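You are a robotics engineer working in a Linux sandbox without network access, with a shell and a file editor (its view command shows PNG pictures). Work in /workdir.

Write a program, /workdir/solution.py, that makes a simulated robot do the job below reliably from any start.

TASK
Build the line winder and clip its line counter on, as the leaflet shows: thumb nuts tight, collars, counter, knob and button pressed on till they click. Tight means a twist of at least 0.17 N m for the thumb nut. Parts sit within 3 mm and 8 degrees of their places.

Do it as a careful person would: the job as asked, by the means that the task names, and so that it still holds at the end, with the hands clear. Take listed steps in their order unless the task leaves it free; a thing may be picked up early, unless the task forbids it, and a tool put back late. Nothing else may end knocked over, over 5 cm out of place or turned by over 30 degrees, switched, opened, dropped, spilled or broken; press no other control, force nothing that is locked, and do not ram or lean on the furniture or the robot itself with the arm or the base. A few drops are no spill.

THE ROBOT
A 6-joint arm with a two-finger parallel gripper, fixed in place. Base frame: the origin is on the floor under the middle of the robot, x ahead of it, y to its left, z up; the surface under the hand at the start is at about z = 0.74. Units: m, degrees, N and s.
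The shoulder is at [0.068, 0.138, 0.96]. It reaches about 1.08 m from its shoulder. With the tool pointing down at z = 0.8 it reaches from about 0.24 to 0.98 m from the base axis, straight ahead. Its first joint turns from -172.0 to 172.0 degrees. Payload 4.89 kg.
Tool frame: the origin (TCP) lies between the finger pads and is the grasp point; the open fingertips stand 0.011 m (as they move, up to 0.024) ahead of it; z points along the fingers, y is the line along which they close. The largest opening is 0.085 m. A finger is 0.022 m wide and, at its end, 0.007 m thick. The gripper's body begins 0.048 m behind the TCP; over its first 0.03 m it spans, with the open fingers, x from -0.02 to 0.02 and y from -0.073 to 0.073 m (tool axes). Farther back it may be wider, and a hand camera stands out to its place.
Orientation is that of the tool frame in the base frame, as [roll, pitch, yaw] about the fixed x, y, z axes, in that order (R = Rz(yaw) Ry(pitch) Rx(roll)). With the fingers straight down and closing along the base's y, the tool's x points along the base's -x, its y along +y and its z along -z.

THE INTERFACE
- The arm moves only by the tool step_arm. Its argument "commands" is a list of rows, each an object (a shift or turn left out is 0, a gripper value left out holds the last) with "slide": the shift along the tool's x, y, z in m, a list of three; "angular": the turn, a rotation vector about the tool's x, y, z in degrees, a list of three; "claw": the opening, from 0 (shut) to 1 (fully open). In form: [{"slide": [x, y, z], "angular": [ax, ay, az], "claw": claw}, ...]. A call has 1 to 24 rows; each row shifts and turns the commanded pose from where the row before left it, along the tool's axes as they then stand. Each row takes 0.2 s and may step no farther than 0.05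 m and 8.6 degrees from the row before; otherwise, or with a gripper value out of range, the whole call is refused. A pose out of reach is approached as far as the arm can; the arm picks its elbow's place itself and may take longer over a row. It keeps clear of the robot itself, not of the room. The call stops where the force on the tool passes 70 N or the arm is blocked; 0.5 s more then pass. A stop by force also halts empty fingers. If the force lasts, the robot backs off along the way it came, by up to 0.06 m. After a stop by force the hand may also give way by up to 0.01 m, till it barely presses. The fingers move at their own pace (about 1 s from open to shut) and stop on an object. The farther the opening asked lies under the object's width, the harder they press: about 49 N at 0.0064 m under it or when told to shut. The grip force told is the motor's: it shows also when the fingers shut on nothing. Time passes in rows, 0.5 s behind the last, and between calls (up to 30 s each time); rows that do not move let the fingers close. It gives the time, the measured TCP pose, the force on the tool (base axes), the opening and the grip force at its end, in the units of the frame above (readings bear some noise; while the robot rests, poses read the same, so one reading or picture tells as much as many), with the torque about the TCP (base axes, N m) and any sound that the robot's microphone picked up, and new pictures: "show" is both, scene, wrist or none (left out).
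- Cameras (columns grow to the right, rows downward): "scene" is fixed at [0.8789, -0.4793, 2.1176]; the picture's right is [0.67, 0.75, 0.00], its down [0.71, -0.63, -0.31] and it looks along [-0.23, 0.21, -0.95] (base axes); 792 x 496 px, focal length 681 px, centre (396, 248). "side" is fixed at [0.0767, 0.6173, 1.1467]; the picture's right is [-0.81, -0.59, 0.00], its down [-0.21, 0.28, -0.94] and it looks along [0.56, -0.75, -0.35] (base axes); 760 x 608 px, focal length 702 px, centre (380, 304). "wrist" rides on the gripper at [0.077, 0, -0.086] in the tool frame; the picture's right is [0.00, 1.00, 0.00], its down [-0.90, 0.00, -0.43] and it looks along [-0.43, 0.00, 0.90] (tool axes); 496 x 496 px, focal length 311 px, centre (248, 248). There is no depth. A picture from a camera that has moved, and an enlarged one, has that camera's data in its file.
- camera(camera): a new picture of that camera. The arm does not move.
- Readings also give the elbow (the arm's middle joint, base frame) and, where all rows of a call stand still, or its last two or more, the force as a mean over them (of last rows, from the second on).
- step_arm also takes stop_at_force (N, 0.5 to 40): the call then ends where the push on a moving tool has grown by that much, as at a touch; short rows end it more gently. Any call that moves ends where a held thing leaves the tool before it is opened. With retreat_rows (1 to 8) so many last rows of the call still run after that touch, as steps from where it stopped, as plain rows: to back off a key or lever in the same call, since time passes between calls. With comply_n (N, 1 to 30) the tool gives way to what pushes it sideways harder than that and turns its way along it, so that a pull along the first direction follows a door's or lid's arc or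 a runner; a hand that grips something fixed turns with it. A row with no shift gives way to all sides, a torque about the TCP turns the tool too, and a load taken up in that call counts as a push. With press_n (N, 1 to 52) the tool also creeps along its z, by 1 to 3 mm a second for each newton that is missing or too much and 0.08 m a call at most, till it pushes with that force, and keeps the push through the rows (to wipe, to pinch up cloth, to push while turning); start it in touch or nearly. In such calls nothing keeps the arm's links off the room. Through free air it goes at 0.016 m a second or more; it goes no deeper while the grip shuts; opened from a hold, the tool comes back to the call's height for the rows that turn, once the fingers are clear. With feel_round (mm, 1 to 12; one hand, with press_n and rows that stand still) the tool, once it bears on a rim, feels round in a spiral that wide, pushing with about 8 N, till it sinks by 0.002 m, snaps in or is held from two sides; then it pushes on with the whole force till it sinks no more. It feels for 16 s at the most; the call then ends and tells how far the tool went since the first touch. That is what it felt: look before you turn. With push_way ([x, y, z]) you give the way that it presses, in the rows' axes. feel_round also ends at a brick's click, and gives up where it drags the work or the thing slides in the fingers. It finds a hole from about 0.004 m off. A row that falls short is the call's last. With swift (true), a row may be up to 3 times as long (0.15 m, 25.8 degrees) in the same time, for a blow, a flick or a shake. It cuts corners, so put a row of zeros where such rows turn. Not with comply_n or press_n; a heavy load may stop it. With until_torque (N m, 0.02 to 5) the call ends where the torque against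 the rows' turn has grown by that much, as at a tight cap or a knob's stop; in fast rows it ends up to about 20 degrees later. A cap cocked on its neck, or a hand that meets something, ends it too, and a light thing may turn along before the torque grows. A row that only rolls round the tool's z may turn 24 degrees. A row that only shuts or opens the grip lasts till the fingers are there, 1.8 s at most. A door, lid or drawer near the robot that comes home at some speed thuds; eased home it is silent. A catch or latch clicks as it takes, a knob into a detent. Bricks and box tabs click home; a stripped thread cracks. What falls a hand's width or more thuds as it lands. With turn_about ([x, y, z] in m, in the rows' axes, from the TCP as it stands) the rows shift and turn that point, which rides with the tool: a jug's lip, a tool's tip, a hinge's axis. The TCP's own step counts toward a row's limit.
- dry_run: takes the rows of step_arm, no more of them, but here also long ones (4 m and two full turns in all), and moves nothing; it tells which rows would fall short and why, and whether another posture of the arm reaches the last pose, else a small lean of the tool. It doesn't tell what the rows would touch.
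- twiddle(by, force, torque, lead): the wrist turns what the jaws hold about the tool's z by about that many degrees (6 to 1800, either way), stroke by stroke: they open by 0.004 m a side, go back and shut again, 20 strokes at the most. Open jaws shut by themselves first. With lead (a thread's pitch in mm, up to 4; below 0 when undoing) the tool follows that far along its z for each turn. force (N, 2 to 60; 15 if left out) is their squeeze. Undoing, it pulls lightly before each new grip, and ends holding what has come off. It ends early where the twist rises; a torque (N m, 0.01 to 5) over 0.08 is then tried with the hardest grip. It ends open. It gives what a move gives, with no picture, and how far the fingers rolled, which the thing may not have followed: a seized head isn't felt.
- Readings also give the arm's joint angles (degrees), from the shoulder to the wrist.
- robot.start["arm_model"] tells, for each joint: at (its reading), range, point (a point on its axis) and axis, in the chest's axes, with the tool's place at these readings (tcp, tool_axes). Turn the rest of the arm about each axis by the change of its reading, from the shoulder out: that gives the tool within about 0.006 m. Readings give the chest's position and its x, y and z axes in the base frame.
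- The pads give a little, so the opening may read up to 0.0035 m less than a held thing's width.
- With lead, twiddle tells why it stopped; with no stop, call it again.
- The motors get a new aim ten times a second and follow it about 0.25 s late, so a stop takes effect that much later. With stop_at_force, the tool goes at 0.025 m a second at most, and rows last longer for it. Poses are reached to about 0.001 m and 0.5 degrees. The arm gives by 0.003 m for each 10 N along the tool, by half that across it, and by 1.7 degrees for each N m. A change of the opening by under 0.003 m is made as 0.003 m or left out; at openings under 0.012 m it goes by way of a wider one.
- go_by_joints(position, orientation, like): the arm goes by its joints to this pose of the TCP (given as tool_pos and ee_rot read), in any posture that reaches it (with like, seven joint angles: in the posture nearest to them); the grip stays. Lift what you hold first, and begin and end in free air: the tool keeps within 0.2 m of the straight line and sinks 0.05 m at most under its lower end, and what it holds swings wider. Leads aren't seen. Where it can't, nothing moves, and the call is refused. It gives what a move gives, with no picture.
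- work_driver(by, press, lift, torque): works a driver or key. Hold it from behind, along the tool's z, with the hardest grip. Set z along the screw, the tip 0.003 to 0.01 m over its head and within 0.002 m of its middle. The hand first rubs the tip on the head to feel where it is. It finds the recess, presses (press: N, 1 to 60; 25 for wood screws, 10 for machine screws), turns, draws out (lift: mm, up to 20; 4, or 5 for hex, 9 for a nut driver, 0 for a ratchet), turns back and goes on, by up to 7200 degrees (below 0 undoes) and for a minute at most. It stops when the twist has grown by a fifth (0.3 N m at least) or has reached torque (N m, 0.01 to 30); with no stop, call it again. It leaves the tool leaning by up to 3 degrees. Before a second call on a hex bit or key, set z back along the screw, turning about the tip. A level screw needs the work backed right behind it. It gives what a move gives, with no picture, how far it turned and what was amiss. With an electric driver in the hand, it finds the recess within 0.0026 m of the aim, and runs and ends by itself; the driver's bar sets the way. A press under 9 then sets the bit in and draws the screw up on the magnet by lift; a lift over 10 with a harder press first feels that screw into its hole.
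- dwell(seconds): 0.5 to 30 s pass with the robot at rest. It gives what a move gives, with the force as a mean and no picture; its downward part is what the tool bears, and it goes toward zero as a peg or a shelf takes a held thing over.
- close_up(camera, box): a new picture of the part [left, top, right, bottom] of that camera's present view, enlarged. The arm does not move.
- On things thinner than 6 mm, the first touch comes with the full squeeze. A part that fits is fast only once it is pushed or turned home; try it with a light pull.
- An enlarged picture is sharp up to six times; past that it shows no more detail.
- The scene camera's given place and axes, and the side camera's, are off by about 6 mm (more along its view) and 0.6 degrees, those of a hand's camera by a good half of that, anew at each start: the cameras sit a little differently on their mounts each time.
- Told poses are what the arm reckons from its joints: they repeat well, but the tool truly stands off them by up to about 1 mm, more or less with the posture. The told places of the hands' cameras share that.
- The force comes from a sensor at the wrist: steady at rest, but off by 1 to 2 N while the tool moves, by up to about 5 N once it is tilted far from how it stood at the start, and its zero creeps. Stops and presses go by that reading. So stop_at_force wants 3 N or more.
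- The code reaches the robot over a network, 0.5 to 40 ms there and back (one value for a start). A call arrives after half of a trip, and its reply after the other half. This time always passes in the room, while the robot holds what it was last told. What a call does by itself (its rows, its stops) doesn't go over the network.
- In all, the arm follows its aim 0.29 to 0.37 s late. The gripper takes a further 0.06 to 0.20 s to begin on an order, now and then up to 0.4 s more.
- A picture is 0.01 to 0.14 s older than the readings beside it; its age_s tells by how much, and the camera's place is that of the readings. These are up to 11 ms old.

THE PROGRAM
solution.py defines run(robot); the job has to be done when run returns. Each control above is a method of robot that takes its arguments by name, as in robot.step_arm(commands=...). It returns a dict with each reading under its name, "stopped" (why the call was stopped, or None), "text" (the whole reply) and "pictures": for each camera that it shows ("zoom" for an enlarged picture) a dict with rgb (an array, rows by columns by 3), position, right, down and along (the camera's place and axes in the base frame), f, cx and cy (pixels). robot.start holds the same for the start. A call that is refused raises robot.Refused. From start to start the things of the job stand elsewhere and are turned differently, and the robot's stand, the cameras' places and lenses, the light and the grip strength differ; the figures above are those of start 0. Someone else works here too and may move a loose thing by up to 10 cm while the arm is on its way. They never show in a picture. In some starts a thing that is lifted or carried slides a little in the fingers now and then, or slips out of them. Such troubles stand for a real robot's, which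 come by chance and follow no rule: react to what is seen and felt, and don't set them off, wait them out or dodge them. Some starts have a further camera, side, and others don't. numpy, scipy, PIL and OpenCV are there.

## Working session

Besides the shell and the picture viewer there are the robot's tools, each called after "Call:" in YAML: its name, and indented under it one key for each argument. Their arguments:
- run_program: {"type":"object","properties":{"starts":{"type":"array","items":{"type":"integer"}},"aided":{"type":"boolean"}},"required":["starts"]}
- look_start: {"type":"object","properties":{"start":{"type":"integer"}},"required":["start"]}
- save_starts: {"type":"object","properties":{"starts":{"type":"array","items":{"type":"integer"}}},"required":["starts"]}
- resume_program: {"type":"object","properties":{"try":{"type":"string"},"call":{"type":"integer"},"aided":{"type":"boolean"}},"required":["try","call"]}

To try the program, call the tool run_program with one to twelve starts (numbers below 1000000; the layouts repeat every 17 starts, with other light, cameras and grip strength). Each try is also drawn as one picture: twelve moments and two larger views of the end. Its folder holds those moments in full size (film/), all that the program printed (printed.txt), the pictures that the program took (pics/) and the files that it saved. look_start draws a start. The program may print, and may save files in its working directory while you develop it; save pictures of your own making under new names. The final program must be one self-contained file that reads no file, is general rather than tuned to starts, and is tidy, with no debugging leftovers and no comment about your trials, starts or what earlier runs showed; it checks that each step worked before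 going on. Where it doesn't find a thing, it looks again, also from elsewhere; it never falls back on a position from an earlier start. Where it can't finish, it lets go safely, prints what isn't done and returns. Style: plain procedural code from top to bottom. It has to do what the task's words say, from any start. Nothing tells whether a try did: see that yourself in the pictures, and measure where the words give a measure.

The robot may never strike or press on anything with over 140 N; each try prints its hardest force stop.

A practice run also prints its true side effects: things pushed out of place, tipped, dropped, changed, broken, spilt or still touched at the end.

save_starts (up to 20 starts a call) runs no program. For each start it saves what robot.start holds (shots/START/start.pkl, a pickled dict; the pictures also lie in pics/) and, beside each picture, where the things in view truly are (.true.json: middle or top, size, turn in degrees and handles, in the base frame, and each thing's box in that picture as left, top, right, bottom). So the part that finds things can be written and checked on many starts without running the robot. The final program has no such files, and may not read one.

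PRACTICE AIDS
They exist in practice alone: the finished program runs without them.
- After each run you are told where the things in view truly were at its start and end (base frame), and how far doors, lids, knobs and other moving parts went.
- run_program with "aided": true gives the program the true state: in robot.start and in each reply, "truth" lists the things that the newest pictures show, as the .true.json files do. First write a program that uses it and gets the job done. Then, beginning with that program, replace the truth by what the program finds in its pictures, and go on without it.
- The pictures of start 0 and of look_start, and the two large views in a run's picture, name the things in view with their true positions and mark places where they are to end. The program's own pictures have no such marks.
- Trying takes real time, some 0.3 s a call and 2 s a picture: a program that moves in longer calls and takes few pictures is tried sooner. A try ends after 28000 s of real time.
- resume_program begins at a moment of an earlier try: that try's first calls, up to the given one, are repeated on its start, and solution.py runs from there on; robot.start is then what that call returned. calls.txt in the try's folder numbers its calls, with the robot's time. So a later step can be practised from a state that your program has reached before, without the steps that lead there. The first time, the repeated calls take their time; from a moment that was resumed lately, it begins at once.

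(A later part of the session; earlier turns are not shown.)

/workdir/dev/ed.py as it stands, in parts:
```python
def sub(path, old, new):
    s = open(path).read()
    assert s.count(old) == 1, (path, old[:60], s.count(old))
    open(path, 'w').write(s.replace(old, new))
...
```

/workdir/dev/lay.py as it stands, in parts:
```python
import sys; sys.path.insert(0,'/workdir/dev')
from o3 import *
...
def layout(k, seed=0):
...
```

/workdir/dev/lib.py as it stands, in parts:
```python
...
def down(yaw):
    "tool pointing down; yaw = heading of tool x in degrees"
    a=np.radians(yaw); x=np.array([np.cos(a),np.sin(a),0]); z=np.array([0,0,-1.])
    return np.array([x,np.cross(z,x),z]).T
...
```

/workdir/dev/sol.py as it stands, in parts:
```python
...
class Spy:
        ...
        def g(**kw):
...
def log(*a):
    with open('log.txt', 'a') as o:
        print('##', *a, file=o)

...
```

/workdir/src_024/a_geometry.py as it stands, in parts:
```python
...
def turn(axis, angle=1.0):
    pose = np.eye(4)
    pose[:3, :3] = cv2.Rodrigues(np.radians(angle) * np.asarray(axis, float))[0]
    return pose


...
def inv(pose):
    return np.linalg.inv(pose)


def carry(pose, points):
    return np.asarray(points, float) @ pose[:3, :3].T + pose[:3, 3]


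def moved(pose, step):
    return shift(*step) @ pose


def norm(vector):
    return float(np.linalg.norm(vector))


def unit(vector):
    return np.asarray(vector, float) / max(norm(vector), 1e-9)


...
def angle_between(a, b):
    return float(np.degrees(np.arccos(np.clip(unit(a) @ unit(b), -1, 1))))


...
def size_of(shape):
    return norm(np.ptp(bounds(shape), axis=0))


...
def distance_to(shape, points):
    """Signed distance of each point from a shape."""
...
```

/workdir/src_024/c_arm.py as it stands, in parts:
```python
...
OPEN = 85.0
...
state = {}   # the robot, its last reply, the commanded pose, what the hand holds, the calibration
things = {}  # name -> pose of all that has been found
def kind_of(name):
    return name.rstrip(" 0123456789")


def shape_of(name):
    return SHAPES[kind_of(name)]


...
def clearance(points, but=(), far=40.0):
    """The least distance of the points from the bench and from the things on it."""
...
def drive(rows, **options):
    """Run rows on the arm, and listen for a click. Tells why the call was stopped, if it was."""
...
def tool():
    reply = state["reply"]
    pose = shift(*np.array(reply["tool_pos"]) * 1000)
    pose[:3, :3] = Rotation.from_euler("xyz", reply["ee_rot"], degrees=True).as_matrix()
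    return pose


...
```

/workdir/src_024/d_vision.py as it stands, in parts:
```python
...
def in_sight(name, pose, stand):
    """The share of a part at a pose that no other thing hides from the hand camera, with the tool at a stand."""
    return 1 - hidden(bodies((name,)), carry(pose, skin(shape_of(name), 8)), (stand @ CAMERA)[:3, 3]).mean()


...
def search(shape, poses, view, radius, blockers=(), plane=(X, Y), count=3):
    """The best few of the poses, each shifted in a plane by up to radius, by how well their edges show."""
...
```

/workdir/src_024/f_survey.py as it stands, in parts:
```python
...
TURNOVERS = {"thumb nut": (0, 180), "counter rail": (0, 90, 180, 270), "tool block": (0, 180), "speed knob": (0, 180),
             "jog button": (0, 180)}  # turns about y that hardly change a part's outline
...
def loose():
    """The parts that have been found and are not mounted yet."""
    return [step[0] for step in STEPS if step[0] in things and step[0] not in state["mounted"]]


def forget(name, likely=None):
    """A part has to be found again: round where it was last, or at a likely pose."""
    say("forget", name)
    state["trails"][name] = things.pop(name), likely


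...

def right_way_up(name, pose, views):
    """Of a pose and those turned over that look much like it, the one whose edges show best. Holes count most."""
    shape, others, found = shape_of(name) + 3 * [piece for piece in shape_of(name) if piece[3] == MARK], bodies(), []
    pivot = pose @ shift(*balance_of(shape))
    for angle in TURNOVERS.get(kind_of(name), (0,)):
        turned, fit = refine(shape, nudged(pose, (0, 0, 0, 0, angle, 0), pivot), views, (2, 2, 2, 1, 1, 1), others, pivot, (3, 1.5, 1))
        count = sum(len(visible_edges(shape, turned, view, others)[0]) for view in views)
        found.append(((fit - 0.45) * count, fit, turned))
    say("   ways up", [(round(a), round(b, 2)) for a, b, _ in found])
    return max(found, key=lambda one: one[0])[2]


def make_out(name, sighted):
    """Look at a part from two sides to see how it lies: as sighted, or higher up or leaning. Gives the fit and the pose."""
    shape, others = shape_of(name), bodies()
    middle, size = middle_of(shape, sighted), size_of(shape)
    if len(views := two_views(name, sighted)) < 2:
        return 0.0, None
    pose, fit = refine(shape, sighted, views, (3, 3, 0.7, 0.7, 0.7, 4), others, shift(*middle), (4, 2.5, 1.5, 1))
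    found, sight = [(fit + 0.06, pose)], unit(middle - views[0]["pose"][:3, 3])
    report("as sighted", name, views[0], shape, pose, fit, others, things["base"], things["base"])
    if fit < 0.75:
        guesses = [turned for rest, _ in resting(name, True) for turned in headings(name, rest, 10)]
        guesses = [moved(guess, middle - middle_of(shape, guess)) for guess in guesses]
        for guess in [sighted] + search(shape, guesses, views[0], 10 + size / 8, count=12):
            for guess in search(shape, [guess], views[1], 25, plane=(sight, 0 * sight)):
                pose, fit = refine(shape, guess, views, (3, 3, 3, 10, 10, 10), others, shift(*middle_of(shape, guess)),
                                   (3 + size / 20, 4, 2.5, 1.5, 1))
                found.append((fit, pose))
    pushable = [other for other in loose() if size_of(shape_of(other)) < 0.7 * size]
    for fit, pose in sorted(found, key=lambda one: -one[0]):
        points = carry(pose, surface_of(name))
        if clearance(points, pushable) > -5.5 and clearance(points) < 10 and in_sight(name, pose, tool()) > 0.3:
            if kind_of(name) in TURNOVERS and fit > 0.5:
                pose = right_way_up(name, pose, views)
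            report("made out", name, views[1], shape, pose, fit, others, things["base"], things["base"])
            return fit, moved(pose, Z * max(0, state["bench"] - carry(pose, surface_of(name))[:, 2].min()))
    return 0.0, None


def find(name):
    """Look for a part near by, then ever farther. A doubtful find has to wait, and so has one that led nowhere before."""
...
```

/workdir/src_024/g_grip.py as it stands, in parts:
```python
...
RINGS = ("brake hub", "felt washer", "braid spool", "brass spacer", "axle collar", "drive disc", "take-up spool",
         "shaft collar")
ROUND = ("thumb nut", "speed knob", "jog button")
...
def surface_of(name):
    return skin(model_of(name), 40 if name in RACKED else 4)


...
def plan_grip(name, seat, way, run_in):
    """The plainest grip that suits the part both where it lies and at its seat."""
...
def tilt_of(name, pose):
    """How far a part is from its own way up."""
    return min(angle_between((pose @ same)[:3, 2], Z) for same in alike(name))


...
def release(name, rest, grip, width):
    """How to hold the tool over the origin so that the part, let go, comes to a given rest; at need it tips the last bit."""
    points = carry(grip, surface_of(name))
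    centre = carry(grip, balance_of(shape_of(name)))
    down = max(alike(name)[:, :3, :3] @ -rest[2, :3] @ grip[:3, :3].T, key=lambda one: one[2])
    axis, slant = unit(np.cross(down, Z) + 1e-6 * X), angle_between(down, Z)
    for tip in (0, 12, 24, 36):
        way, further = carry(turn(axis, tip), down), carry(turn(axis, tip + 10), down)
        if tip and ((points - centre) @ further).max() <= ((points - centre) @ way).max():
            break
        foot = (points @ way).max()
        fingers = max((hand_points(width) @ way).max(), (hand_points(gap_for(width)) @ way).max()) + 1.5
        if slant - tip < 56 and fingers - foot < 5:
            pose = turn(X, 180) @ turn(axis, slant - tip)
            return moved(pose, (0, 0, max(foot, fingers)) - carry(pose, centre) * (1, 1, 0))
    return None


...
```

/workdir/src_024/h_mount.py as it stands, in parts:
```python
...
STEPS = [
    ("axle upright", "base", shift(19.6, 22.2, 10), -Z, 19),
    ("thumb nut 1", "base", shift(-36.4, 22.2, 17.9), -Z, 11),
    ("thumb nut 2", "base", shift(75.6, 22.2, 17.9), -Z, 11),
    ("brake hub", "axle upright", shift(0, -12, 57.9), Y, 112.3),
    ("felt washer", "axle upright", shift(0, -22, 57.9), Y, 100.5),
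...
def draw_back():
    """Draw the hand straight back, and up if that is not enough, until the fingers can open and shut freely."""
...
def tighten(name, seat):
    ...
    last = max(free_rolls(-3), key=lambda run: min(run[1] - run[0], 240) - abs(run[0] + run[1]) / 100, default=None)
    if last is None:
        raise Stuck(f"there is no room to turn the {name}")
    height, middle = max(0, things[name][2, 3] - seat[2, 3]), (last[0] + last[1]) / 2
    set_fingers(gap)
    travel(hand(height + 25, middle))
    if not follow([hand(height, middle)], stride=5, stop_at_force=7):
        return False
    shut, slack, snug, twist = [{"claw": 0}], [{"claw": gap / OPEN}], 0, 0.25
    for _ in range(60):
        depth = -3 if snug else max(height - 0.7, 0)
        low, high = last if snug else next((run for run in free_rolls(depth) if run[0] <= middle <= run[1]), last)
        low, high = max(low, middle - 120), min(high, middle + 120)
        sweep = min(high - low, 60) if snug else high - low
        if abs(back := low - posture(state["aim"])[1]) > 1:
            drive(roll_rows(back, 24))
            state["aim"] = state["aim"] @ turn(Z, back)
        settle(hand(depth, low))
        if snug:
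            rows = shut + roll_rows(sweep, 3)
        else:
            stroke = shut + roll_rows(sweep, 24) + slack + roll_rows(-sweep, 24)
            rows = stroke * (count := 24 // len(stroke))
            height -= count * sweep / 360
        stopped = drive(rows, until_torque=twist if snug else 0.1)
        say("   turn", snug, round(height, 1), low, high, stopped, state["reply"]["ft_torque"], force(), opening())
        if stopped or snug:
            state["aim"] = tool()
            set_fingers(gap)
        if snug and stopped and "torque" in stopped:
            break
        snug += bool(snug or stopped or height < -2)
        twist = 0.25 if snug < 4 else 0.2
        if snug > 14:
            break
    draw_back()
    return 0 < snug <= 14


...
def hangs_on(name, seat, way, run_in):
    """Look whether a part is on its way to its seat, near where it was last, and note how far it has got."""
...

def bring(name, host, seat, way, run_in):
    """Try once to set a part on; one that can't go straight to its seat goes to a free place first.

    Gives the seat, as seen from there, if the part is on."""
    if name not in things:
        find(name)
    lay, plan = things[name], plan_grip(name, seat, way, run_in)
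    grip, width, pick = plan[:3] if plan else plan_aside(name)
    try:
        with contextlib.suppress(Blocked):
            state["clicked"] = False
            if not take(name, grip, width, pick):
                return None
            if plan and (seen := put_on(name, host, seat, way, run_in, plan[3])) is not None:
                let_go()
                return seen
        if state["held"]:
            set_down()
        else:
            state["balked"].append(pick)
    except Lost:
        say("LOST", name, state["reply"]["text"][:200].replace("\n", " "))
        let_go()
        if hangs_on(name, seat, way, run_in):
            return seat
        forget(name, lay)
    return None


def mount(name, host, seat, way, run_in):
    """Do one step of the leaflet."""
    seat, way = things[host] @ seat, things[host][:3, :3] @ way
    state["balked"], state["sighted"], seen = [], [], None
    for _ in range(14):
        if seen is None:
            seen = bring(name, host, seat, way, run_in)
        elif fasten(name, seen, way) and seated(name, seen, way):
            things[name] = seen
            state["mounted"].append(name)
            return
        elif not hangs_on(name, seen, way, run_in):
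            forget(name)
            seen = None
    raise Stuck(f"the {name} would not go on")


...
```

```bash
cd /workdir; cat > /tmp/e1.py <<'EOF'
import sys; sys.path.insert(0,'/workdir/dev')
from ed import *
H='/workdir/src/h_mount.py'; G='/workdir/src/g_grip.py'; F='/workdir/src/f_survey.py'
sub(H, """    shut, slack, snug, twist = [{"claw": 0}], [{"claw": gap / OPEN}], 0, 0.25
    for _ in range(60):""", """    shut, slack, snug, tight = [{"claw": 0}], [{"claw": gap / OPEN}], 0, False
    for _ in range(60):""")
sub(H, """            height -= count * sweep / 360
        stopped = drive(rows, until_torque=twist if snug else 0.1)""", """            height -= count * (sweep - 3) / 360
        stopped = drive(rows, until_torque=0.2 if snug > 3 else 0.25 if snug else 0.1)""")
sub(H, """        if snug and stopped and "torque" in stopped:
            break
        snug += bool(snug or stopped or height < -2)
        twist = 0.25 if snug < 4 else 0.2
        if snug > 14:
            break
    draw_back()
    return 0 < snug <= 14
""", """        tight = snug > 0 and "torque" in str(stopped)
        snug += bool(snug or stopped or height < -2)
        if tight or snug > 14:
            break
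    draw_back()
    return tight
""")
sub(G, """        way, further = carry(turn(axis, tip), down), carry(turn(axis, tip + 10), down)
""", """        way, further = carry(turn(axis, tip), down), carry(turn(axis, tip + 10 + 15 * abs(down[1])), down)
""")
sub(F, """def right_way_up(name, pose, views):
    \"\"\"Of a pose and those turned over that look much like it, the one whose edges show best. Holes count most.\"\"\"
""", """def ways_up(name, pose, views):
    \"\"\"A pose and those turned over that look much like it, the one whose edges show best first. Holes count most.\"\"\"
""")
sub(F, """    return max(found, key=lambda one: one[0])[2]
""", """    return [one[2] for one in sorted(found, key=lambda one: -one[0])]
""")
sub(F, """    pushable = [other for other in loose() if size_of(shape_of(other)) < 0.7 * size]
    for fit, pose in sorted(found, key=lambda one: -one[0]):
        points = carry(pose, surface_of(name))
        if clearance(points, pushable) > -5.5 and clearance(points) < 10 and in_sight(name, pose, tool()) > 0.3:
            if kind_of(name) in TURNOVERS and fit > 0.5:
                pose = right_way_up(name, pose, views)
""", """    for fit, pose in sorted(found, key=lambda one: -one[0]):
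        if can_lie(name, pose):
            if kind_of(name) in TURNOVERS and fit > 0.5:
                pose = next((turned for turned in ways_up(name, pose, views) if can_lie(name, turned)), pose)
""")
sub(F, """def make_out(name, sighted):""", """def can_lie(name, pose):
    \"\"\"Whether a part at a pose rests on something and is in sight. It may have pushed smaller parts away.\"\"\"
    points = carry(pose, surface_of(name))
    pushable = [other for other in loose() if size_of(shape_of(other)) < 0.7 * size_of(shape_of(name))]
    return clearance(points, pushable) > -5.5 and clearance(points) < 10 and in_sight(name, pose, tool()) > 0.3


def make_out(name, sighted):""")
EOF
python3 /tmp/e1.py; cat dev/lay.py; cat dev/o10.py; cat dev/o20.py; grep -h -B1 "forget" runs/02[2-4]_start*/say.txt | grep locate | head -40
```

```text
import sys; sys.path.insert(0,'/workdir/dev')
from o3 import *
import sol, json
sol.say=lambda *a: None
class R: pass
def layout(k, seed=0):
    R.start=pickle.load(open(f'/workdir/shots/{k}/start.pkl','rb')); begin(R)
    T=json.load(open(f'/workdir/shots/{k}/pics/000_scene.true.json'))['things']
    def P(t,dy=0): return shift(*np.array(t['centre'][:2])*1000,740)@turn(Z,t['yaw']+dy)
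    g={t['name']:t for t in T}
    ar=P(g['braid spool'])@shift(-2.85,-47.3,0); base=ar@shift(-55.2,389.9,0)
    things['base']=base; things['axle rack']=ar; things['shaft rack']=base@shift(-92,267,0)
    for r in RACKED: things.update({p:things[r]@q for p,q in RACKED[r].items()})
    things['leaflet']=base@shift(150,0,0)@turn(Y,28.6)
    things['axle upright']=P(g['axle upright'],-90)@shift(0,50.3,0)
    things['counter rail']=P(g['counter rail'],90); things['tool block']=P(g['tool block'],90)
    things['counter shoe']=P(g['counter shoe'],90)@shift(7.4,0,0)
    c=g['clip-on line counter']; rests=resting('line counter')
    things['line counter']=P(c,90)@rests[0 if c['centre'][2]>.764 else 1+(k+seed)%2][0]
    for n,t in enumerate([t for t in T if t['name']=='thumb nut']): things[f'thumb nut {n+1}']=P(t)
    rng=np.random.default_rng(k+100*seed)
    for n in ('thumb nut 1','thumb nut 2','thumb nut 3','thumb nut 4','speed knob','jog button'):
        while n not in things:
            p=base@shift(rng.uniform(-300,140),rng.uniform(-300,300),0)
            if clearance(carry(p,skin(shape_of(n),5))+[0,0,30],far=60)>0 and min(distance_to(s,carry(inv(q),[p[:3,3]+[0,0,5]]))[0] for q,s in bodies())>18: things[n]=p
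    return T
if __name__=='__main__':
  for k in range(17):
    layout(k); b=things['base']; out=[]
    for tgt,d,kw in [((130,-20,0),480,dict(rolls=(163, -163, 135, -135, 90, -90), slants=(25, 40)))]+[(s,480,dict(slants=(5,20,35))) for s in STOPS]:
        p=next(viewpoints(carry(b,tgt),d,**kw),None)
        out.append('none' if p is None else f"{norm((p@CAMERA)[:3,3]-carry(b,tgt)):.0f}/{angle_between((p@CAMERA)[:3,3]-carry(b,tgt),Z):.0f}/{posture(p)[1]:.0f}")
    print(k,np.round(b[:2,3]),out)
from lay import *
import time
for k in map(int,sys.argv[2:]):
    layout(k,int(sys.argv[1])); things['leaflet']=things['base']@shift(150,50,0)@turn(Y,28.6); out=[]; t0=time.time()
    for name,host,seat,way,run_in in STEPS:
        seat, way = things[host] @ seat, things[host][:3, :3] @ way
        t=time.time(); plan=plan_grip(name,seat,way,run_in)
        if plan is None:
            at=np.round(carry(inv(things['base']),things[name][:3,3]))[:2]
            try:
                g,w,_=plan_aside(name); things[name]=shift(*free_places()[0])@turn(Z,50)@next(r for r in rests(name) if rest_pose(name,r,g,w,free_places()[0]) is not None)
                out.append(f"{name}: ASIDE w{w:.1f} tilt{tilt_of(name,things[name]):.0f} at{at} {plan_grip(name,seat,way,run_in) is not None}")
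            except Stuck: out.append(f'{name} FAIL at{at}')
        else:
            g,w,pick,place=plan
            a,b=angle_between(pick[:3,2],-Z),angle_between(place[:3,2],-Z)
            if max(a,b)>1 or abs(w-PINCHES[kind_of(name)][0][2])>.1: out.append(f"{name} {a:.0f}/{b:.0f} w{w}")
        if time.time()-t>3: out.append(f'({name} {time.time()-t:.0f}s)')
        things[name]=seat
    print(k,f'{time.time()-t0:.0f}s','; '.join(out),flush=True)
# recovery planning chain from a pose
from lay import *
import time,glob,re
def chain(name,seat,way,run_in):
    steps=[f'{tilt_of(name,things[name]):.0f}']; t=time.time(); state['balked']=[]
    for _ in range(4):
        if (p:=plan_grip(name,seat,way,run_in)) is not None: steps.append(f'ok({angle_between(p[2][:3,2],-Z):.0f}/{angle_between(p[3][:3,2],-Z):.0f})'); break
        try: g,w,pk=plan_aside(name)
        except Stuck: steps.append('FAIL'); break
        pl=free_places()[0]; r,p=next((r,p) for r in rests(name) if (p:=rest_pose(name,r,g,w,pl)) is not None)
        things[name]=shift(*pl)@turn(Z,np.random.uniform(0,360))@r; steps.append(f'[w{w:.0f} {angle_between(pk[:3,2],-Z):.0f}/{angle_between(p[:3,2],-Z):.0f}]{tilt_of(name,things[name]):.0f}')
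    else: steps.append('LOOP')
    return '>'.join(steps)+f' {time.time()-t:.0f}s'
def step_of(name):
    _,host,seat,way,run_in=next(s for s in STEPS if s[0]==name)
    return things[host]@seat, things[host][:3,:3]@way, run_in
if __name__=='__main__':
  if sys.argv[1]=='all':
    layout(int(sys.argv[2])); things['leaflet']=things['base']@shift(150,50,0)@turn(Y,28.6)
    for name,*_ in STEPS:
        a=step_of(name)
        if any(k in name for k in sys.argv[3:]):
            out=[]
            for n,(rest,size) in enumerate(resting(name)[1:]):
                things[name]=things['base']@shift(-200,-50,0)@turn(Z,37+70*n)@rest; out.append(chain(name,*a))
            print(name,' | '.join(out),flush=True)
        things[name]=a[0]
  else:
    for a in sys.argv[2:]:
        s,c=a.split(':'); d=f'/workdir/runs/{sys.argv[1]}_start{s}'
        class Rb: start=pickle.load(open(f'/workdir/shots/{int(s)%17}/start.pkl','rb'))
        restore(Rb,[f for f in sorted(glob.glob(d+'/ck_*')) if int(f.split('ck_')[1][:4])<int(c)][-1])
        l=[l for l in open(d+'/say.txt') if l.startswith(f'[{c}] made out')][0]
        name=l.split('made out ')[1].split(' fit')[0]; v=[float(x) for x in re.findall(r'-?\d+\.\d*',l.split(' fit')[1])][1:]
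        things[name]=things['base']@shift(*v[:3])@turn(v[3:]); print(a,name,chain(name,*step_of(name)),flush=True)
[1009] locate counter rail fit 0.01 [0.02 5.76 0.  ] [-0.   -0.    5.35]
[1500] locate jog button fit 0.11 [-4.87  1.65 -0.  ] [ 0. -0. -0.]
[636] locate counter shoe fit 0.18 [-1.76  1.85  0.02] [-0.01 -0.    4.76]
[911] locate speed knob fit 0.28 [ 4.83 -4.31  0.01] [ 0.  0. -0.]
[948] locate axle collar fit 0.00 [0. 0. 0.] [-0. -0. -0.]
[1000] locate axle collar fit 0.70 [-0.38 -0.25  0.04] [-0.03  0.02  0.91]
[386] locate brake hub fit 0.31 [ 4.21  4.81 -0.01] [ 0.01  0.01 -8.7 ]
[1358] locate speed knob fit 0.93 [-2.56 -0.79  0.03] [ 0. -0. -0.]
[183] locate thumb nut 2 fit 0.02 [-2.36  1.26 -0.  ] [-0. -0. -0.]
[98] locate axle upright fit 0.27 [-1.77 -2.94 -0.01] [-0.02  0.05 -1.75]
[112] locate axle upright fit 0.24 [-2.05 -1.79 -0.02] [-0.02  0.04 -0.77]
[437] locate thumb nut 3 fit 0.04 [-2.02 -5.49 -0.01] [-0.  0.  0.]
[441] locate counter rail fit 0.02 [ 3.97  4.62 -0.01] [0.   0.01 6.3 ]
[76] locate thumb nut 1 fit 0.03 [ 0.27  2.57 -0.  ] [ 0. -0.  0.]
[589] locate counter rail fit 0.44 [-5.47 -0.29 -0.02] [0.   0.01 0.49]
[659] locate counter rail fit 0.43 [ 1.32  0.87 -0.06] [-0.    0.01 -0.62]
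[1186] locate line counter fit 0.41 [ 6.74 -1.87  0.07] [0.06 0.   3.23]
```

```bash
cd /workdir; cat > /tmp/e2.py <<'EOF'
import sys; sys.path.insert(0,'/workdir/dev')
from ed import *
H='/workdir/src/h_mount.py'
sub(H, '''def bring(name, host, seat, way, run_in):
    """Try once to set a part on; one that can't go straight to its seat goes to a free place first.

    Gives the seat, as seen from there, if the part is on."""
    if name not in things:
        find(name)
    lay, plan = things[name], plan_grip(name, seat, way, run_in)
''', '''def bring(name, host=None, seat=None, way=None, run_in=None):
    """Try once to set a part on its host. If none is given, or it can't go straight there, it goes to a free place.

    Gives the seat, as seen from there, if the part is on."""
    if name not in things:
        find(name)
    lay, plan = things[name], host and plan_grip(name, seat, way, run_in)
''')
sub(H, '''        if hangs_on(name, seat, way, run_in):
            return seat
        forget(name, lay)
    return None

''', '''        if host and hangs_on(name, seat, way, run_in):
            return seat
        forget(name, lay)
    return None


def clear_way(name, seat, way, run_in):
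    """Move aside the loose parts that stand too near the way to a seat, or to the fingers that turn a nut."""
    points = np.vstack([carry(moved(seat, -way * back), surface_of(name)) for back in np.arange(0, run_in + 15, 8)])
    needed = 22 if kind_of(name) == "thumb nut" else 8
    for other in 3 * loose():
        if other != name and distance_to(shape_of(other), carry(inv(things[other]), points)).min() < needed:
            bring(other)
            if other not in things:
                find(other)

''')
sub(H, '''    state["balked"], state["sighted"], seen = [], [], None
    for _ in range(14):''', '''    state["balked"], state["sighted"], seen = [], [], None
    clear_way(name, seat, way, run_in)
    for _ in range(14):''')
EOF
python3 /tmp/e2.py; dev/res.sh none; cat > dev/o25.py <<'EOF'
from lay import *
for k in range(17):
    layout(k,0); out=[]
    for name,host,seat,way,run_in in STEPS:
        seat, way = things[host] @ seat, things[host][:3, :3] @ way
        points = np.vstack([carry(moved(seat, -way * back), surface_of(name)) for back in np.arange(0, run_in + 15, 8)])
        for o in loose():
            if o!=name and (d:=distance_to(shape_of(o), carry(inv(things[o]), points)).min())<30: out.append(f'{name}/{o}:{d:.0f}')
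        things[name]=seat; state['mounted'].append(name)
    print(k,'; '.join(out))
EOF
cd dev; python3 o25.py; python3 o20.py all 0 block rail shoe guide knob button "nut 1" counter upright
```

```text
2026 solution.py
CK, LAST = None, 20
0 braid spool/speed knob:24
1 counter rail/line counter:10; thumb nut 4/line counter:13; counter shoe/line counter:29
2 braid spool/line counter:-1; drive disc/tool block:25; take-up spool/tool block:6; shaft collar/tool block:29
3 
4 axle upright/thumb nut 3:12; thumb nut 2/thumb nut 3:21; braid spool/speed knob:29; drive disc/tool block:23; take-up spool/tool block:6; shaft collar/tool block:29
5 
6 
7 braid spool/counter rail:12
8 take-up spool/tool block:29
9 take-up spool/jog button:10
10 braid spool/counter rail:9
11 
12 
13 counter rail/line counter:-5; thumb nut 4/line counter:-1
14 take-up spool/tool block:10
15 
16 
axle upright 100>[w8 18/54]0>ok(15/15) 2s | 135>[w8 47/54]0>ok(0/0) 1s | 135>[w8 45/54]0>ok(15/15) 1s | 132>[w8 42/54]0>ok(30/30) 1s | 132>[w8 42/54]0>ok(0/0) 1s | 90>ok(54/45) 2s | 90>[w32 56/54]0>ok(30/30) 3s
thumb nut 1 180>[w24 45/33]90>[w24 9/54]0>ok(15/15) 4s | 43>ok(58/15) 2s | 90>[w24 6/54]0>ok(0/0) 6s
counter rail 90>[w14 0/54]0>ok(0/0) 2s | 133>[w14 43/54]0>ok(0/0) 2s | 180>[w22 15/54]90>[w14 0/54]0>ok(0/0) 3s | 90>ok(45/45) 1s
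counter shoe 130>[w42 40/54]0>ok(0/0) 1s | 90>[w16 0/54]0>ok(0/0) 1s | 180>[w42 30/48]90>ok(45/45) 2s | 144>[w26 54/54]0>ok(0/0) 1s | 144>[w26 54/54]0>ok(0/0) 1s | 90>[w10 0/54]0>ok(0/0) 1s | 90>ok(45/45) 1s | 90>[w16 45/51]0>ok(0/0) 1s | 90>[w21 2/54]0>ok(0/0) 2s | 90>[w42 0/54]0>ok(0/0) 1s
line counter 84>[w49 6/6]84>ok(39/45) 1s | 84>ok(39/45) 0s | 85>[w36 5/54]84>ok(39/45) 1s | 86>ok(56/30) 0s | 52>ok(22/30) 0s | 170>[w49 18/45]84>ok(39/45) 1s | 68>ok(52/30) 1s | 68>ok(56/15) 0s | 54>ok(24/30) 0s | 69>[w36 34/48]0>ok(0/0) 0s | 69>[w36 34/48]0>ok(0/0) 0s
tool block 180>[w24 45/54]90>[w38 0/54]0>ok(0/0) 2s | 90>[w14 15/54]0>ok(0/0) 1s | 90>[w24 0/54]0>ok(0/0) 2s
line guide 90>[w14 45/45]0>ok(0/0) 2s | 88>[w8 58/30]0>ok(0/0) 2s
speed knob 180>[w21 15/51]90>[w21 6/54]0>ok(0/0) 4s | 90>[w21 16/39]0>ok(0/0) 2s
jog button 180>[w16 15/51]90>[w16 0/54]0>ok(0/0) 3s | 90>[w16 0/54]0>ok(0/0) 2s
```

```bash
cd /workdir; cat > /tmp/e3.py <<'EOF'
import sys; sys.path.insert(0,'/workdir/dev')
from ed import *
H='/workdir/src/h_mount.py'; G='/workdir/src/g_grip.py'
sub(H, "for back in np.arange(0, run_in + 15, 8)])", "for back in np.linspace(0, run_in + 6, 12)])")
sub(H, '''== "thumb nut" else 8''', '''== "thumb nut" else 5''')
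sub(G, "tip + 10 + 15 * abs(down[1]))", "tip + 10)")
sub(G, """    axis, slant = unit(np.cross(down, Z) + 1e-6 * X), angle_between(down, Z)
""", """    axis, slant = unit(np.cross(down, Z) + 1e-6 * X), angle_between(down, Z)
    if abs(down[1]) > 0.8 and name not in RINGS and kind_of(name) not in ROUND:
        return None  # it would lie on a finger, and topple off it
""")
EOF
python3 /tmp/e3.py; dev/res.sh none; cd dev; (python3 o20.py all 0 block rail shoe guide counter upright > /tmp/a.txt &  python3 o20.py all 5 block rail shoe guide counter upright > /tmp/b.txt; wait); cat /tmp/a.txt /tmp/b.txt
```

```text
2028 solution.py
CK, LAST = None, 20
axle upright 100>[w32 20/20]100>[w32 20/20]100>ok(55/45) 4s | 135>[w36 0/54]90>ok(54/45) 3s | 135>[w36 45/54]0>ok(15/15) 1s | 132>[w36 55/54]0>ok(30/30) 1s | 132>[w36 55/54]0>ok(0/0) 1s | 90>ok(54/45) 2s | 90>[w32 56/54]0>ok(30/30) 3s
counter rail 90>[w14 0/0]90>[w14 0/0]90>[w14 0/0]90>[w14 0/0]90>LOOP 5s | 133>[w14 43/0]90>[w14 0/0]90>[w14 0/0]90>[w14 0/0]90>LOOP 5s | 180>[w22 45/45]90>ok(45/45) 3s | 90>ok(45/45) 1s
counter shoe 130>[w42 40/54]0>ok(0/0) 1s | 90>[w16 0/54]0>ok(0/0) 1s | 180>[w42 30/48]90>ok(45/45) 1s | 144>[w26 54/54]0>ok(0/0) 1s | 144>[w26 54/54]0>ok(0/0) 1s | 90>[w10 0/54]0>ok(0/0) 1s | 90>ok(45/45) 0s | 90>[w16 45/51]0>ok(0/0) 1s | 90>[w10 47/54]0>ok(0/0) 3s | 90>[w42 0/54]0>ok(0/0) 1s
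line counter 84>[w49 6/6]84>ok(39/45) 1s | 84>ok(39/45) 0s | 85>[w36 5/5]85>ok(40/45) 1s | 86>ok(56/30) 0s | 52>ok(22/30) 0s | 170>[w49 18/45]84>ok(39/45) 1s | 68>ok(52/30) 1s | 68>ok(56/15) 0s | 54>ok(24/30) 0s | 69>[w36 34/48]0>ok(0/0) 0s | 69>[w36 34/48]0>ok(0/0) 0s
tool block 180>[w38 15/51]90>[w38 0/54]0>ok(0/0) 2s | 90>[w14 0/0]90>[w38 0/54]0>ok(0/0) 2s | 90>[w24 0/54]0>ok(0/0) 2s
line guide 90>[w14 45/45]0>ok(0/0) 2s | 88>[w8 58/30]0>ok(0/0) 2s
axle upright 100>ok(55/45) 1s | 135>[w36 45/54]0>ok(0/0) 1s | 135>[w36 45/54]0>ok(0/0) 1s | 132>[w36 55/54]0>ok(0/0) 1s | 132>[w36 55/54]0>ok(0/0) 1s | 90>ok(54/45) 2s | 90>[w32 56/54]0>ok(0/0) 3s
counter rail 90>[w14 0/0]90>[w14 0/0]90>[w14 0/0]90>[w14 0/0]90>LOOP 5s | 133>[w14 43/0]90>[w14 0/0]90>[w14 0/0]90>[w14 0/0]90>LOOP 5s | 180>[w22 45/45]90>ok(45/45) 3s | 90>ok(45/45) 1s
counter shoe 130>[w42 40/54]0>ok(0/0) 1s | 90>ok(45/45) 1s | 180>[w42 30/48]90>ok(45/45) 2s | 144>[w26 54/54]0>ok(0/0) 1s | 144>[w26 54/54]0>ok(0/0) 1s | 90>ok(45/45) 0s | 90>ok(45/45) 0s | 90>[w16 43/54]0>ok(0/0) 1s | 90>[w16 43/54]0>ok(0/0) 1s | 90>[w42 0/54]0>ok(0/0) 2s
line counter 84>ok(39/45) 0s | 84>ok(39/45) 0s | 85>[w36 25/48]0>ok(0/0) 1s | 86>ok(56/30) 0s | 52>ok(22/30) 0s | 170>[w49 18/45]84>ok(39/45) 1s | 68>ok(56/15) 0s | 68>ok(56/15) 0s | 54>ok(24/30) 0s | 69>ok(38/45) 0s | 69>ok(38/45) 1s
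tool block 180>[w38 15/51]90>[w38 0/54]0>ok(0/0) 1s | 90>[w38 0/54]0>ok(0/0) 1s | 90>ok(45/45) 1s
line guide 90>[w14 45/45]0>ok(0/0) 2s | 88>ok(58/30) 0s
```

```bash
cd /workdir; cat > /tmp/e4.py <<'EOF'
import sys; sys.path.insert(0,'/workdir/dev')
from ed import *
G='/workdir/src/g_grip.py'
sub(G, """    if abs(down[1]) > 0.8 and name not in RINGS and kind_of(name) not in ROUND:
        return None  # it would lie on a finger, and topple off it
""", """    if abs(down[1]) > 0.8 and tilt_of(name, rest) > 1:
        return None  # it would lie on a finger, and only its foot is wide enough to slide off that
""")
EOF
python3 /tmp/e4.py; dev/res.sh none; cd dev; (python3 o20.py all 0 block rail shoe guide counter upright knob button "nut 1" > /tmp/a.txt &  python3 o20.py all 5 block rail shoe guide counter upright hub felt spool spacer collar disc > /tmp/b.txt; wait); cat /tmp/a.txt /tmp/b.txt
```

```text
2028 solution.py
CK, LAST = None, 20
axle upright 100>[w8 18/54]0>ok(30/30) 2s | 135>[w8 47/54]0>ok(0/0) 1s | 135>[w8 45/54]0>ok(15/15) 1s | 132>[w8 42/54]0>ok(15/15) 1s | 132>[w8 42/54]0>ok(0/0) 1s | 90>ok(54/45) 2s | 90>[w32 56/54]0>ok(30/30) 3s
thumb nut 1 180>[w24 45/33]90>[w24 6/54]0>ok(15/15) 6s | 43>ok(58/15) 2s | 90>[w24 6/54]0>ok(0/0) 5s
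counter rail 90>[w14 0/54]0>ok(0/0) 2s | 133>[w14 43/54]0>ok(0/0) 2s | 180>[w22 45/45]90>ok(45/45) 3s | 90>ok(45/45) 1s
counter shoe 130>[w42 40/54]0>ok(0/0) 1s | 90>[w16 0/54]0>ok(0/0) 1s | 180>[w42 30/48]90>ok(45/45) 1s | 144>[w26 54/54]0>ok(0/0) 1s | 144>[w26 54/54]0>ok(0/0) 1s | 90>[w10 0/54]0>ok(0/0) 1s | 90>ok(45/45) 0s | 90>[w16 45/51]0>ok(0/0) 1s | 90>[w21 2/54]0>ok(0/0) 2s | 90>[w42 0/54]0>ok(0/0) 1s
line counter 84>[w49 6/6]84>ok(39/45) 1s | 84>ok(39/45) 0s | 85>[w36 5/5]85>ok(40/45) 1s | 86>ok(56/30) 0s | 52>ok(22/30) 0s | 170>[w49 18/45]84>ok(39/45) 1s | 68>ok(52/30) 1s | 68>ok(56/15) 0s | 54>ok(24/30) 0s | 69>[w36 34/48]0>ok(0/0) 0s | 69>[w36 34/48]0>ok(0/0) 0s
tool block 180>[w38 15/51]90>[w38 0/54]0>ok(0/0) 2s | 90>[w14 15/54]0>ok(0/0) 1s | 90>[w24 0/54]0>ok(0/0) 2s
line guide 90>[w14 45/45]0>ok(0/0) 2s | 88>[w8 58/30]0>ok(0/0) 2s
speed knob 180>[w21 15/51]90>[w21 6/54]0>ok(0/0) 4s | 90>[w21 16/39]0>ok(0/0) 2s
jog button 180>[w16 15/51]90>[w16 0/54]0>ok(0/0) 2s | 90>[w16 0/54]0>ok(0/0) 2s
axle upright 100>ok(55/45) 1s | 135>[w36 45/54]0>ok(0/0) 1s | 135>[w8 45/54]0>ok(0/0) 1s | 132>[w8 42/54]0>ok(0/0) 1s | 132>[w8 42/54]0>ok(0/0) 1s | 90>ok(54/45) 2s | 90>[w32 56/54]0>ok(0/0) 3s
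brake hub 90>ok(45/45) 0s
felt washer 90>ok(45/45) 0s
braid spool 90>ok(45/45) 2s
brass spacer 90>ok(45/45) 0s
axle collar 90>ok(45/45) 0s
drive disc 90>ok(45/45) 0s
take-up spool 90>ok(45/45) 2s
shaft collar 90>ok(45/45) 0s
counter rail 90>[w14 0/54]0>ok(0/0) 2s | 133>[w14 43/54]0>ok(0/0) 2s | 180>[w22 45/45]90>ok(45/45) 3s | 90>ok(45/45) 1s
counter shoe 130>[w42 40/54]0>ok(0/0) 1s | 90>ok(45/45) 1s | 180>[w42 30/48]90>ok(45/45) 2s | 144>[w26 54/54]0>ok(0/0) 1s | 144>[w26 54/54]0>ok(0/0) 1s | 90>ok(45/45) 0s | 90>ok(45/45) 0s | 90>[w16 43/54]0>ok(0/0) 1s | 90>[w16 43/54]0>ok(0/0) 1s | 90>[w42 0/54]0>ok(0/0) 2s
line counter 84>ok(39/45) 0s | 84>ok(39/45) 0s | 85>[w36 25/48]0>ok(0/0) 1s | 86>ok(56/30) 0s | 52>ok(22/30) 0s | 170>[w49 18/45]84>ok(39/45) 1s | 68>ok(56/15) 0s | 68>ok(56/15) 0s | 54>ok(24/30) 0s | 69>ok(38/45) 0s | 69>ok(38/45) 1s
tool block 180>[w38 15/51]90>[w38 0/54]0>ok(0/0) 1s | 90>[w38 0/54]0>ok(0/0) 1s | 90>ok(45/45) 1s
line guide 90>[w14 45/45]0>ok(0/0) 2s | 88>ok(58/30) 0s
```

```bash
cd /workdir; cat dev/x8.py; ls runs | sed 's/_start.*//' | sort | uniq -c | tr '\n' ';'; cat > dev/o26.py <<'EOF'
import glob,re,numpy as np
for d in sorted(glob.glob('/workdir/runs/0*_start*')):
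    try: L=open(d+'/log.txt').read().split('\n')
    except: continue
    if any('INJECT' in l or 'inject' in l for l in L): inj=True
    else: inj=False
    last=None; g=None
    for i,l in enumerate(L):
        m=re.search(r'time: ([\d.]+) \| tool_pos: \[([^\]]*)\]',l)
        if m and not l.startswith('##'): last=(float(m[1]),np.array(eval(m[2]))*1000,l)
        if l.startswith('## gripped'): g=(last,i)
        if l.startswith('## LOST') and g:
            pre=' '.join(L[max(i-6,g[1]):i])
            if 'inject' in pre.lower() or 'DROP' in pre: continue
            print(d[-11:],l[8:].split(' time')[0],'dt %.1f'%(last[0]-g[0][0]),'dxy %.0f'%np.linalg.norm((last[1]-g[0][1])[:2]),'z %.0f'%(last[1][2]-740), 'left' if 'left the tool' in last[2] else '')
EOF
python3 dev/o26.py
```

```text
# drop injection: each part is let go once somewhere along its carry
import random, traceback
INJ = dict(left=None, done=set(), truth=None)
_drive = drive
def drive(rows, **options):
    name = state["held"]
    if name and name in INJ['want'] and not options and any('slide' in r for r in rows):
        if INJ['left'] is None:
            INJ['left'] = INJ['rng'].randint(1, 30)
        if INJ['left'] <= len(rows) or 'host' in INJ:
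            k = min(INJ['left'], len(rows)) - 1
            rows = [dict(r) for r in rows[:k + 3]]
            rows[k]['claw'] = min(1, (state['width'] + 14) / OPEN)
            INJ['want'].discard(name); INJ['left'] = None; INJ.pop('host', 0)
            state['reply'] = state['robot'].step_arm(commands=rows)
            state['aim'] = tool(); say('INJECT', name, brief(tool(), things['base']))
            raise Lost
        INJ['left'] -= len(rows)
    return _drive(rows, **options)
_sight_host = sight_host
def sight_host(name, *a):
    if name in INJ['want']: INJ['host'] = 1
    return _sight_host(name, *a)
def dev_run(robot):
    robot = Spy(robot); t0 = _time.process_time()
    INJ['rng'] = random.Random(int(robot.start['pictures']['wrist']['rgb'].sum()) + SEED)
    INJ['want'] = set()
    try:
        if CK: restore(robot, '/workdir/runs/' + CK)
        else:
            begin(robot); find_leaflet([find_base()]); feel_bench(); calibrate(); checkpoint('cal'); survey()
            say('missing', missing(), 'cpu', round(_time.process_time() - t0))
        failed = []
        for step in STEPS[:LAST]:
            if step[0] in state['mounted']: continue
            if step[1] in failed or kind_of(step[0]) == 'thumb nut' and ('counter rail' if step[0][-1] > '2' else 'axle upright') in failed: failed.append(step[0]); continue
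            checkpoint(step[0]); INJ['want'] = {step[0]} if INJ['rng'].random() < SHARE else set(); INJ['left'] = None; INJ.pop('host', 0)
            try:
                mount(*step); say('DONE', step[0], state['reply']['time'], 'cpu', round(_time.process_time() - t0))
            except Exception as e:
                say('STUCK', step[0], repr(e), '' if isinstance(e, Stuck) else traceback.format_exc()); print('STUCK', e); failed.append(step[0])
                INJ['want'] = set(); stand_clear()
        checkpoint('end')
        for place, d in ((carry(things['base'], (0, 0, 30)), 330), (things['axle rack'][:3, 3], 250), (things['shaft rack'][:3, 3], 250)):
            look_at(place, d, rolls=(160, -160, 135, -135, 0), slants=(25,)); photo()
    except Stuck as e: say('STUCK', e); print('STUCK', e)
    stand_clear()
    print('mounted', len(state['mounted']))
run = dev_run
CK, LAST = None, 20
SEED, SHARE = 2, 1.0
      1 002;      1 003;      1 004;      1 005;      1 006;      2 007;      1 008;      1 009;      1 010;      1 011;      1 012;      1 013;      1 014;      1 015;      6 016;      8 017;      6 018;      1 019;     12 020;      6 021;      1 022;      6 023;     12 024;018_start52 felt washer dt 15.2 dxy 458 z 87 left
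018_start61 felt washer dt 0.7 dxy 0 z 52 left
018_start61 felt washer dt 35.4 dxy 405 z 85 left
020_start71 axle upright dt 7.1 dxy 328 z 102 left
020_start73 counter shoe dt 5.2 dxy 300 z 130 left
020_start74 axle upright dt 5.7 dxy 379 z 103 left
020_start79 felt washer dt 4.0 dxy 199 z 130 left
021_start80 brake hub dt 1.3 dxy 1 z 60 left
021_start80 counter rail dt 1.3 dxy 1 z 61 left
021_start82 thumb nut 2 dt 2.6 dxy 0 z 72 left
021_start82 braid spool dt 1.3 dxy 0 z 87 left
021_start82 braid spool dt 5.1 dxy 26 z 109 left
021_start83 thumb nut 2 dt 6.5 dxy 169 z 129 left
021_start83 drive disc dt 1.2 dxy 0 z 72 left
021_start83 shaft collar dt 14.3 dxy 161 z 88 left
021_start83 shaft collar dt 1.1 dxy 0 z 70 left
021_start83 counter rail dt 1.3 dxy 1 z 60 left
021_start85 thumb nut 2 dt 3.7 dxy 149 z 170 left
021_start85 felt washer dt 18.4 dxy 427 z 77 left
021_start85 speed knob dt 1.4 dxy 0 z 62 left
023_start86 felt washer dt 6.7 dxy 103 z 62 left
023_start86 felt washer dt 10.4 dxy 23 z 121 left
023_start86 brass spacer dt 3.6 dxy 92 z 63 left
023_start86 axle collar dt 1.4 dxy 0 z 55 left
023_start86 counter rail dt 3.2 dxy 59 z 55 left
023_start87 line guide dt 8.6 dxy 274 z 98 left
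023_start88 brass spacer dt 20.1 dxy 212 z 62 left
023_start88 axle collar dt 7.0 dxy 141 z 54 left
023_start91 brake hub dt 1.4 dxy 0 z 52 left
023_start91 brass spacer dt 1.3 dxy 0 z 62 left
023_start91 line counter dt 8.5 dxy 305 z 76 left
24_start100 brake hub dt 4.2 dxy 57 z 130 left
24_start100 axle collar dt 3.3 dxy 73 z 62 left
024_start92 axle upright dt 9.8 dxy 376 z 108 left
024_start92 take-up spool dt 4.8 dxy 134 z 84 left
024_start92 take-up spool dt 6.4 dxy 69 z 70 left
024_start93 tool block dt 7.2 dxy 181 z 120 left
024_start93 tool block dt 3.5 dxy 0 z 129 left
024_start98 counter rail dt 1.5 dxy 1 z 54 left
```

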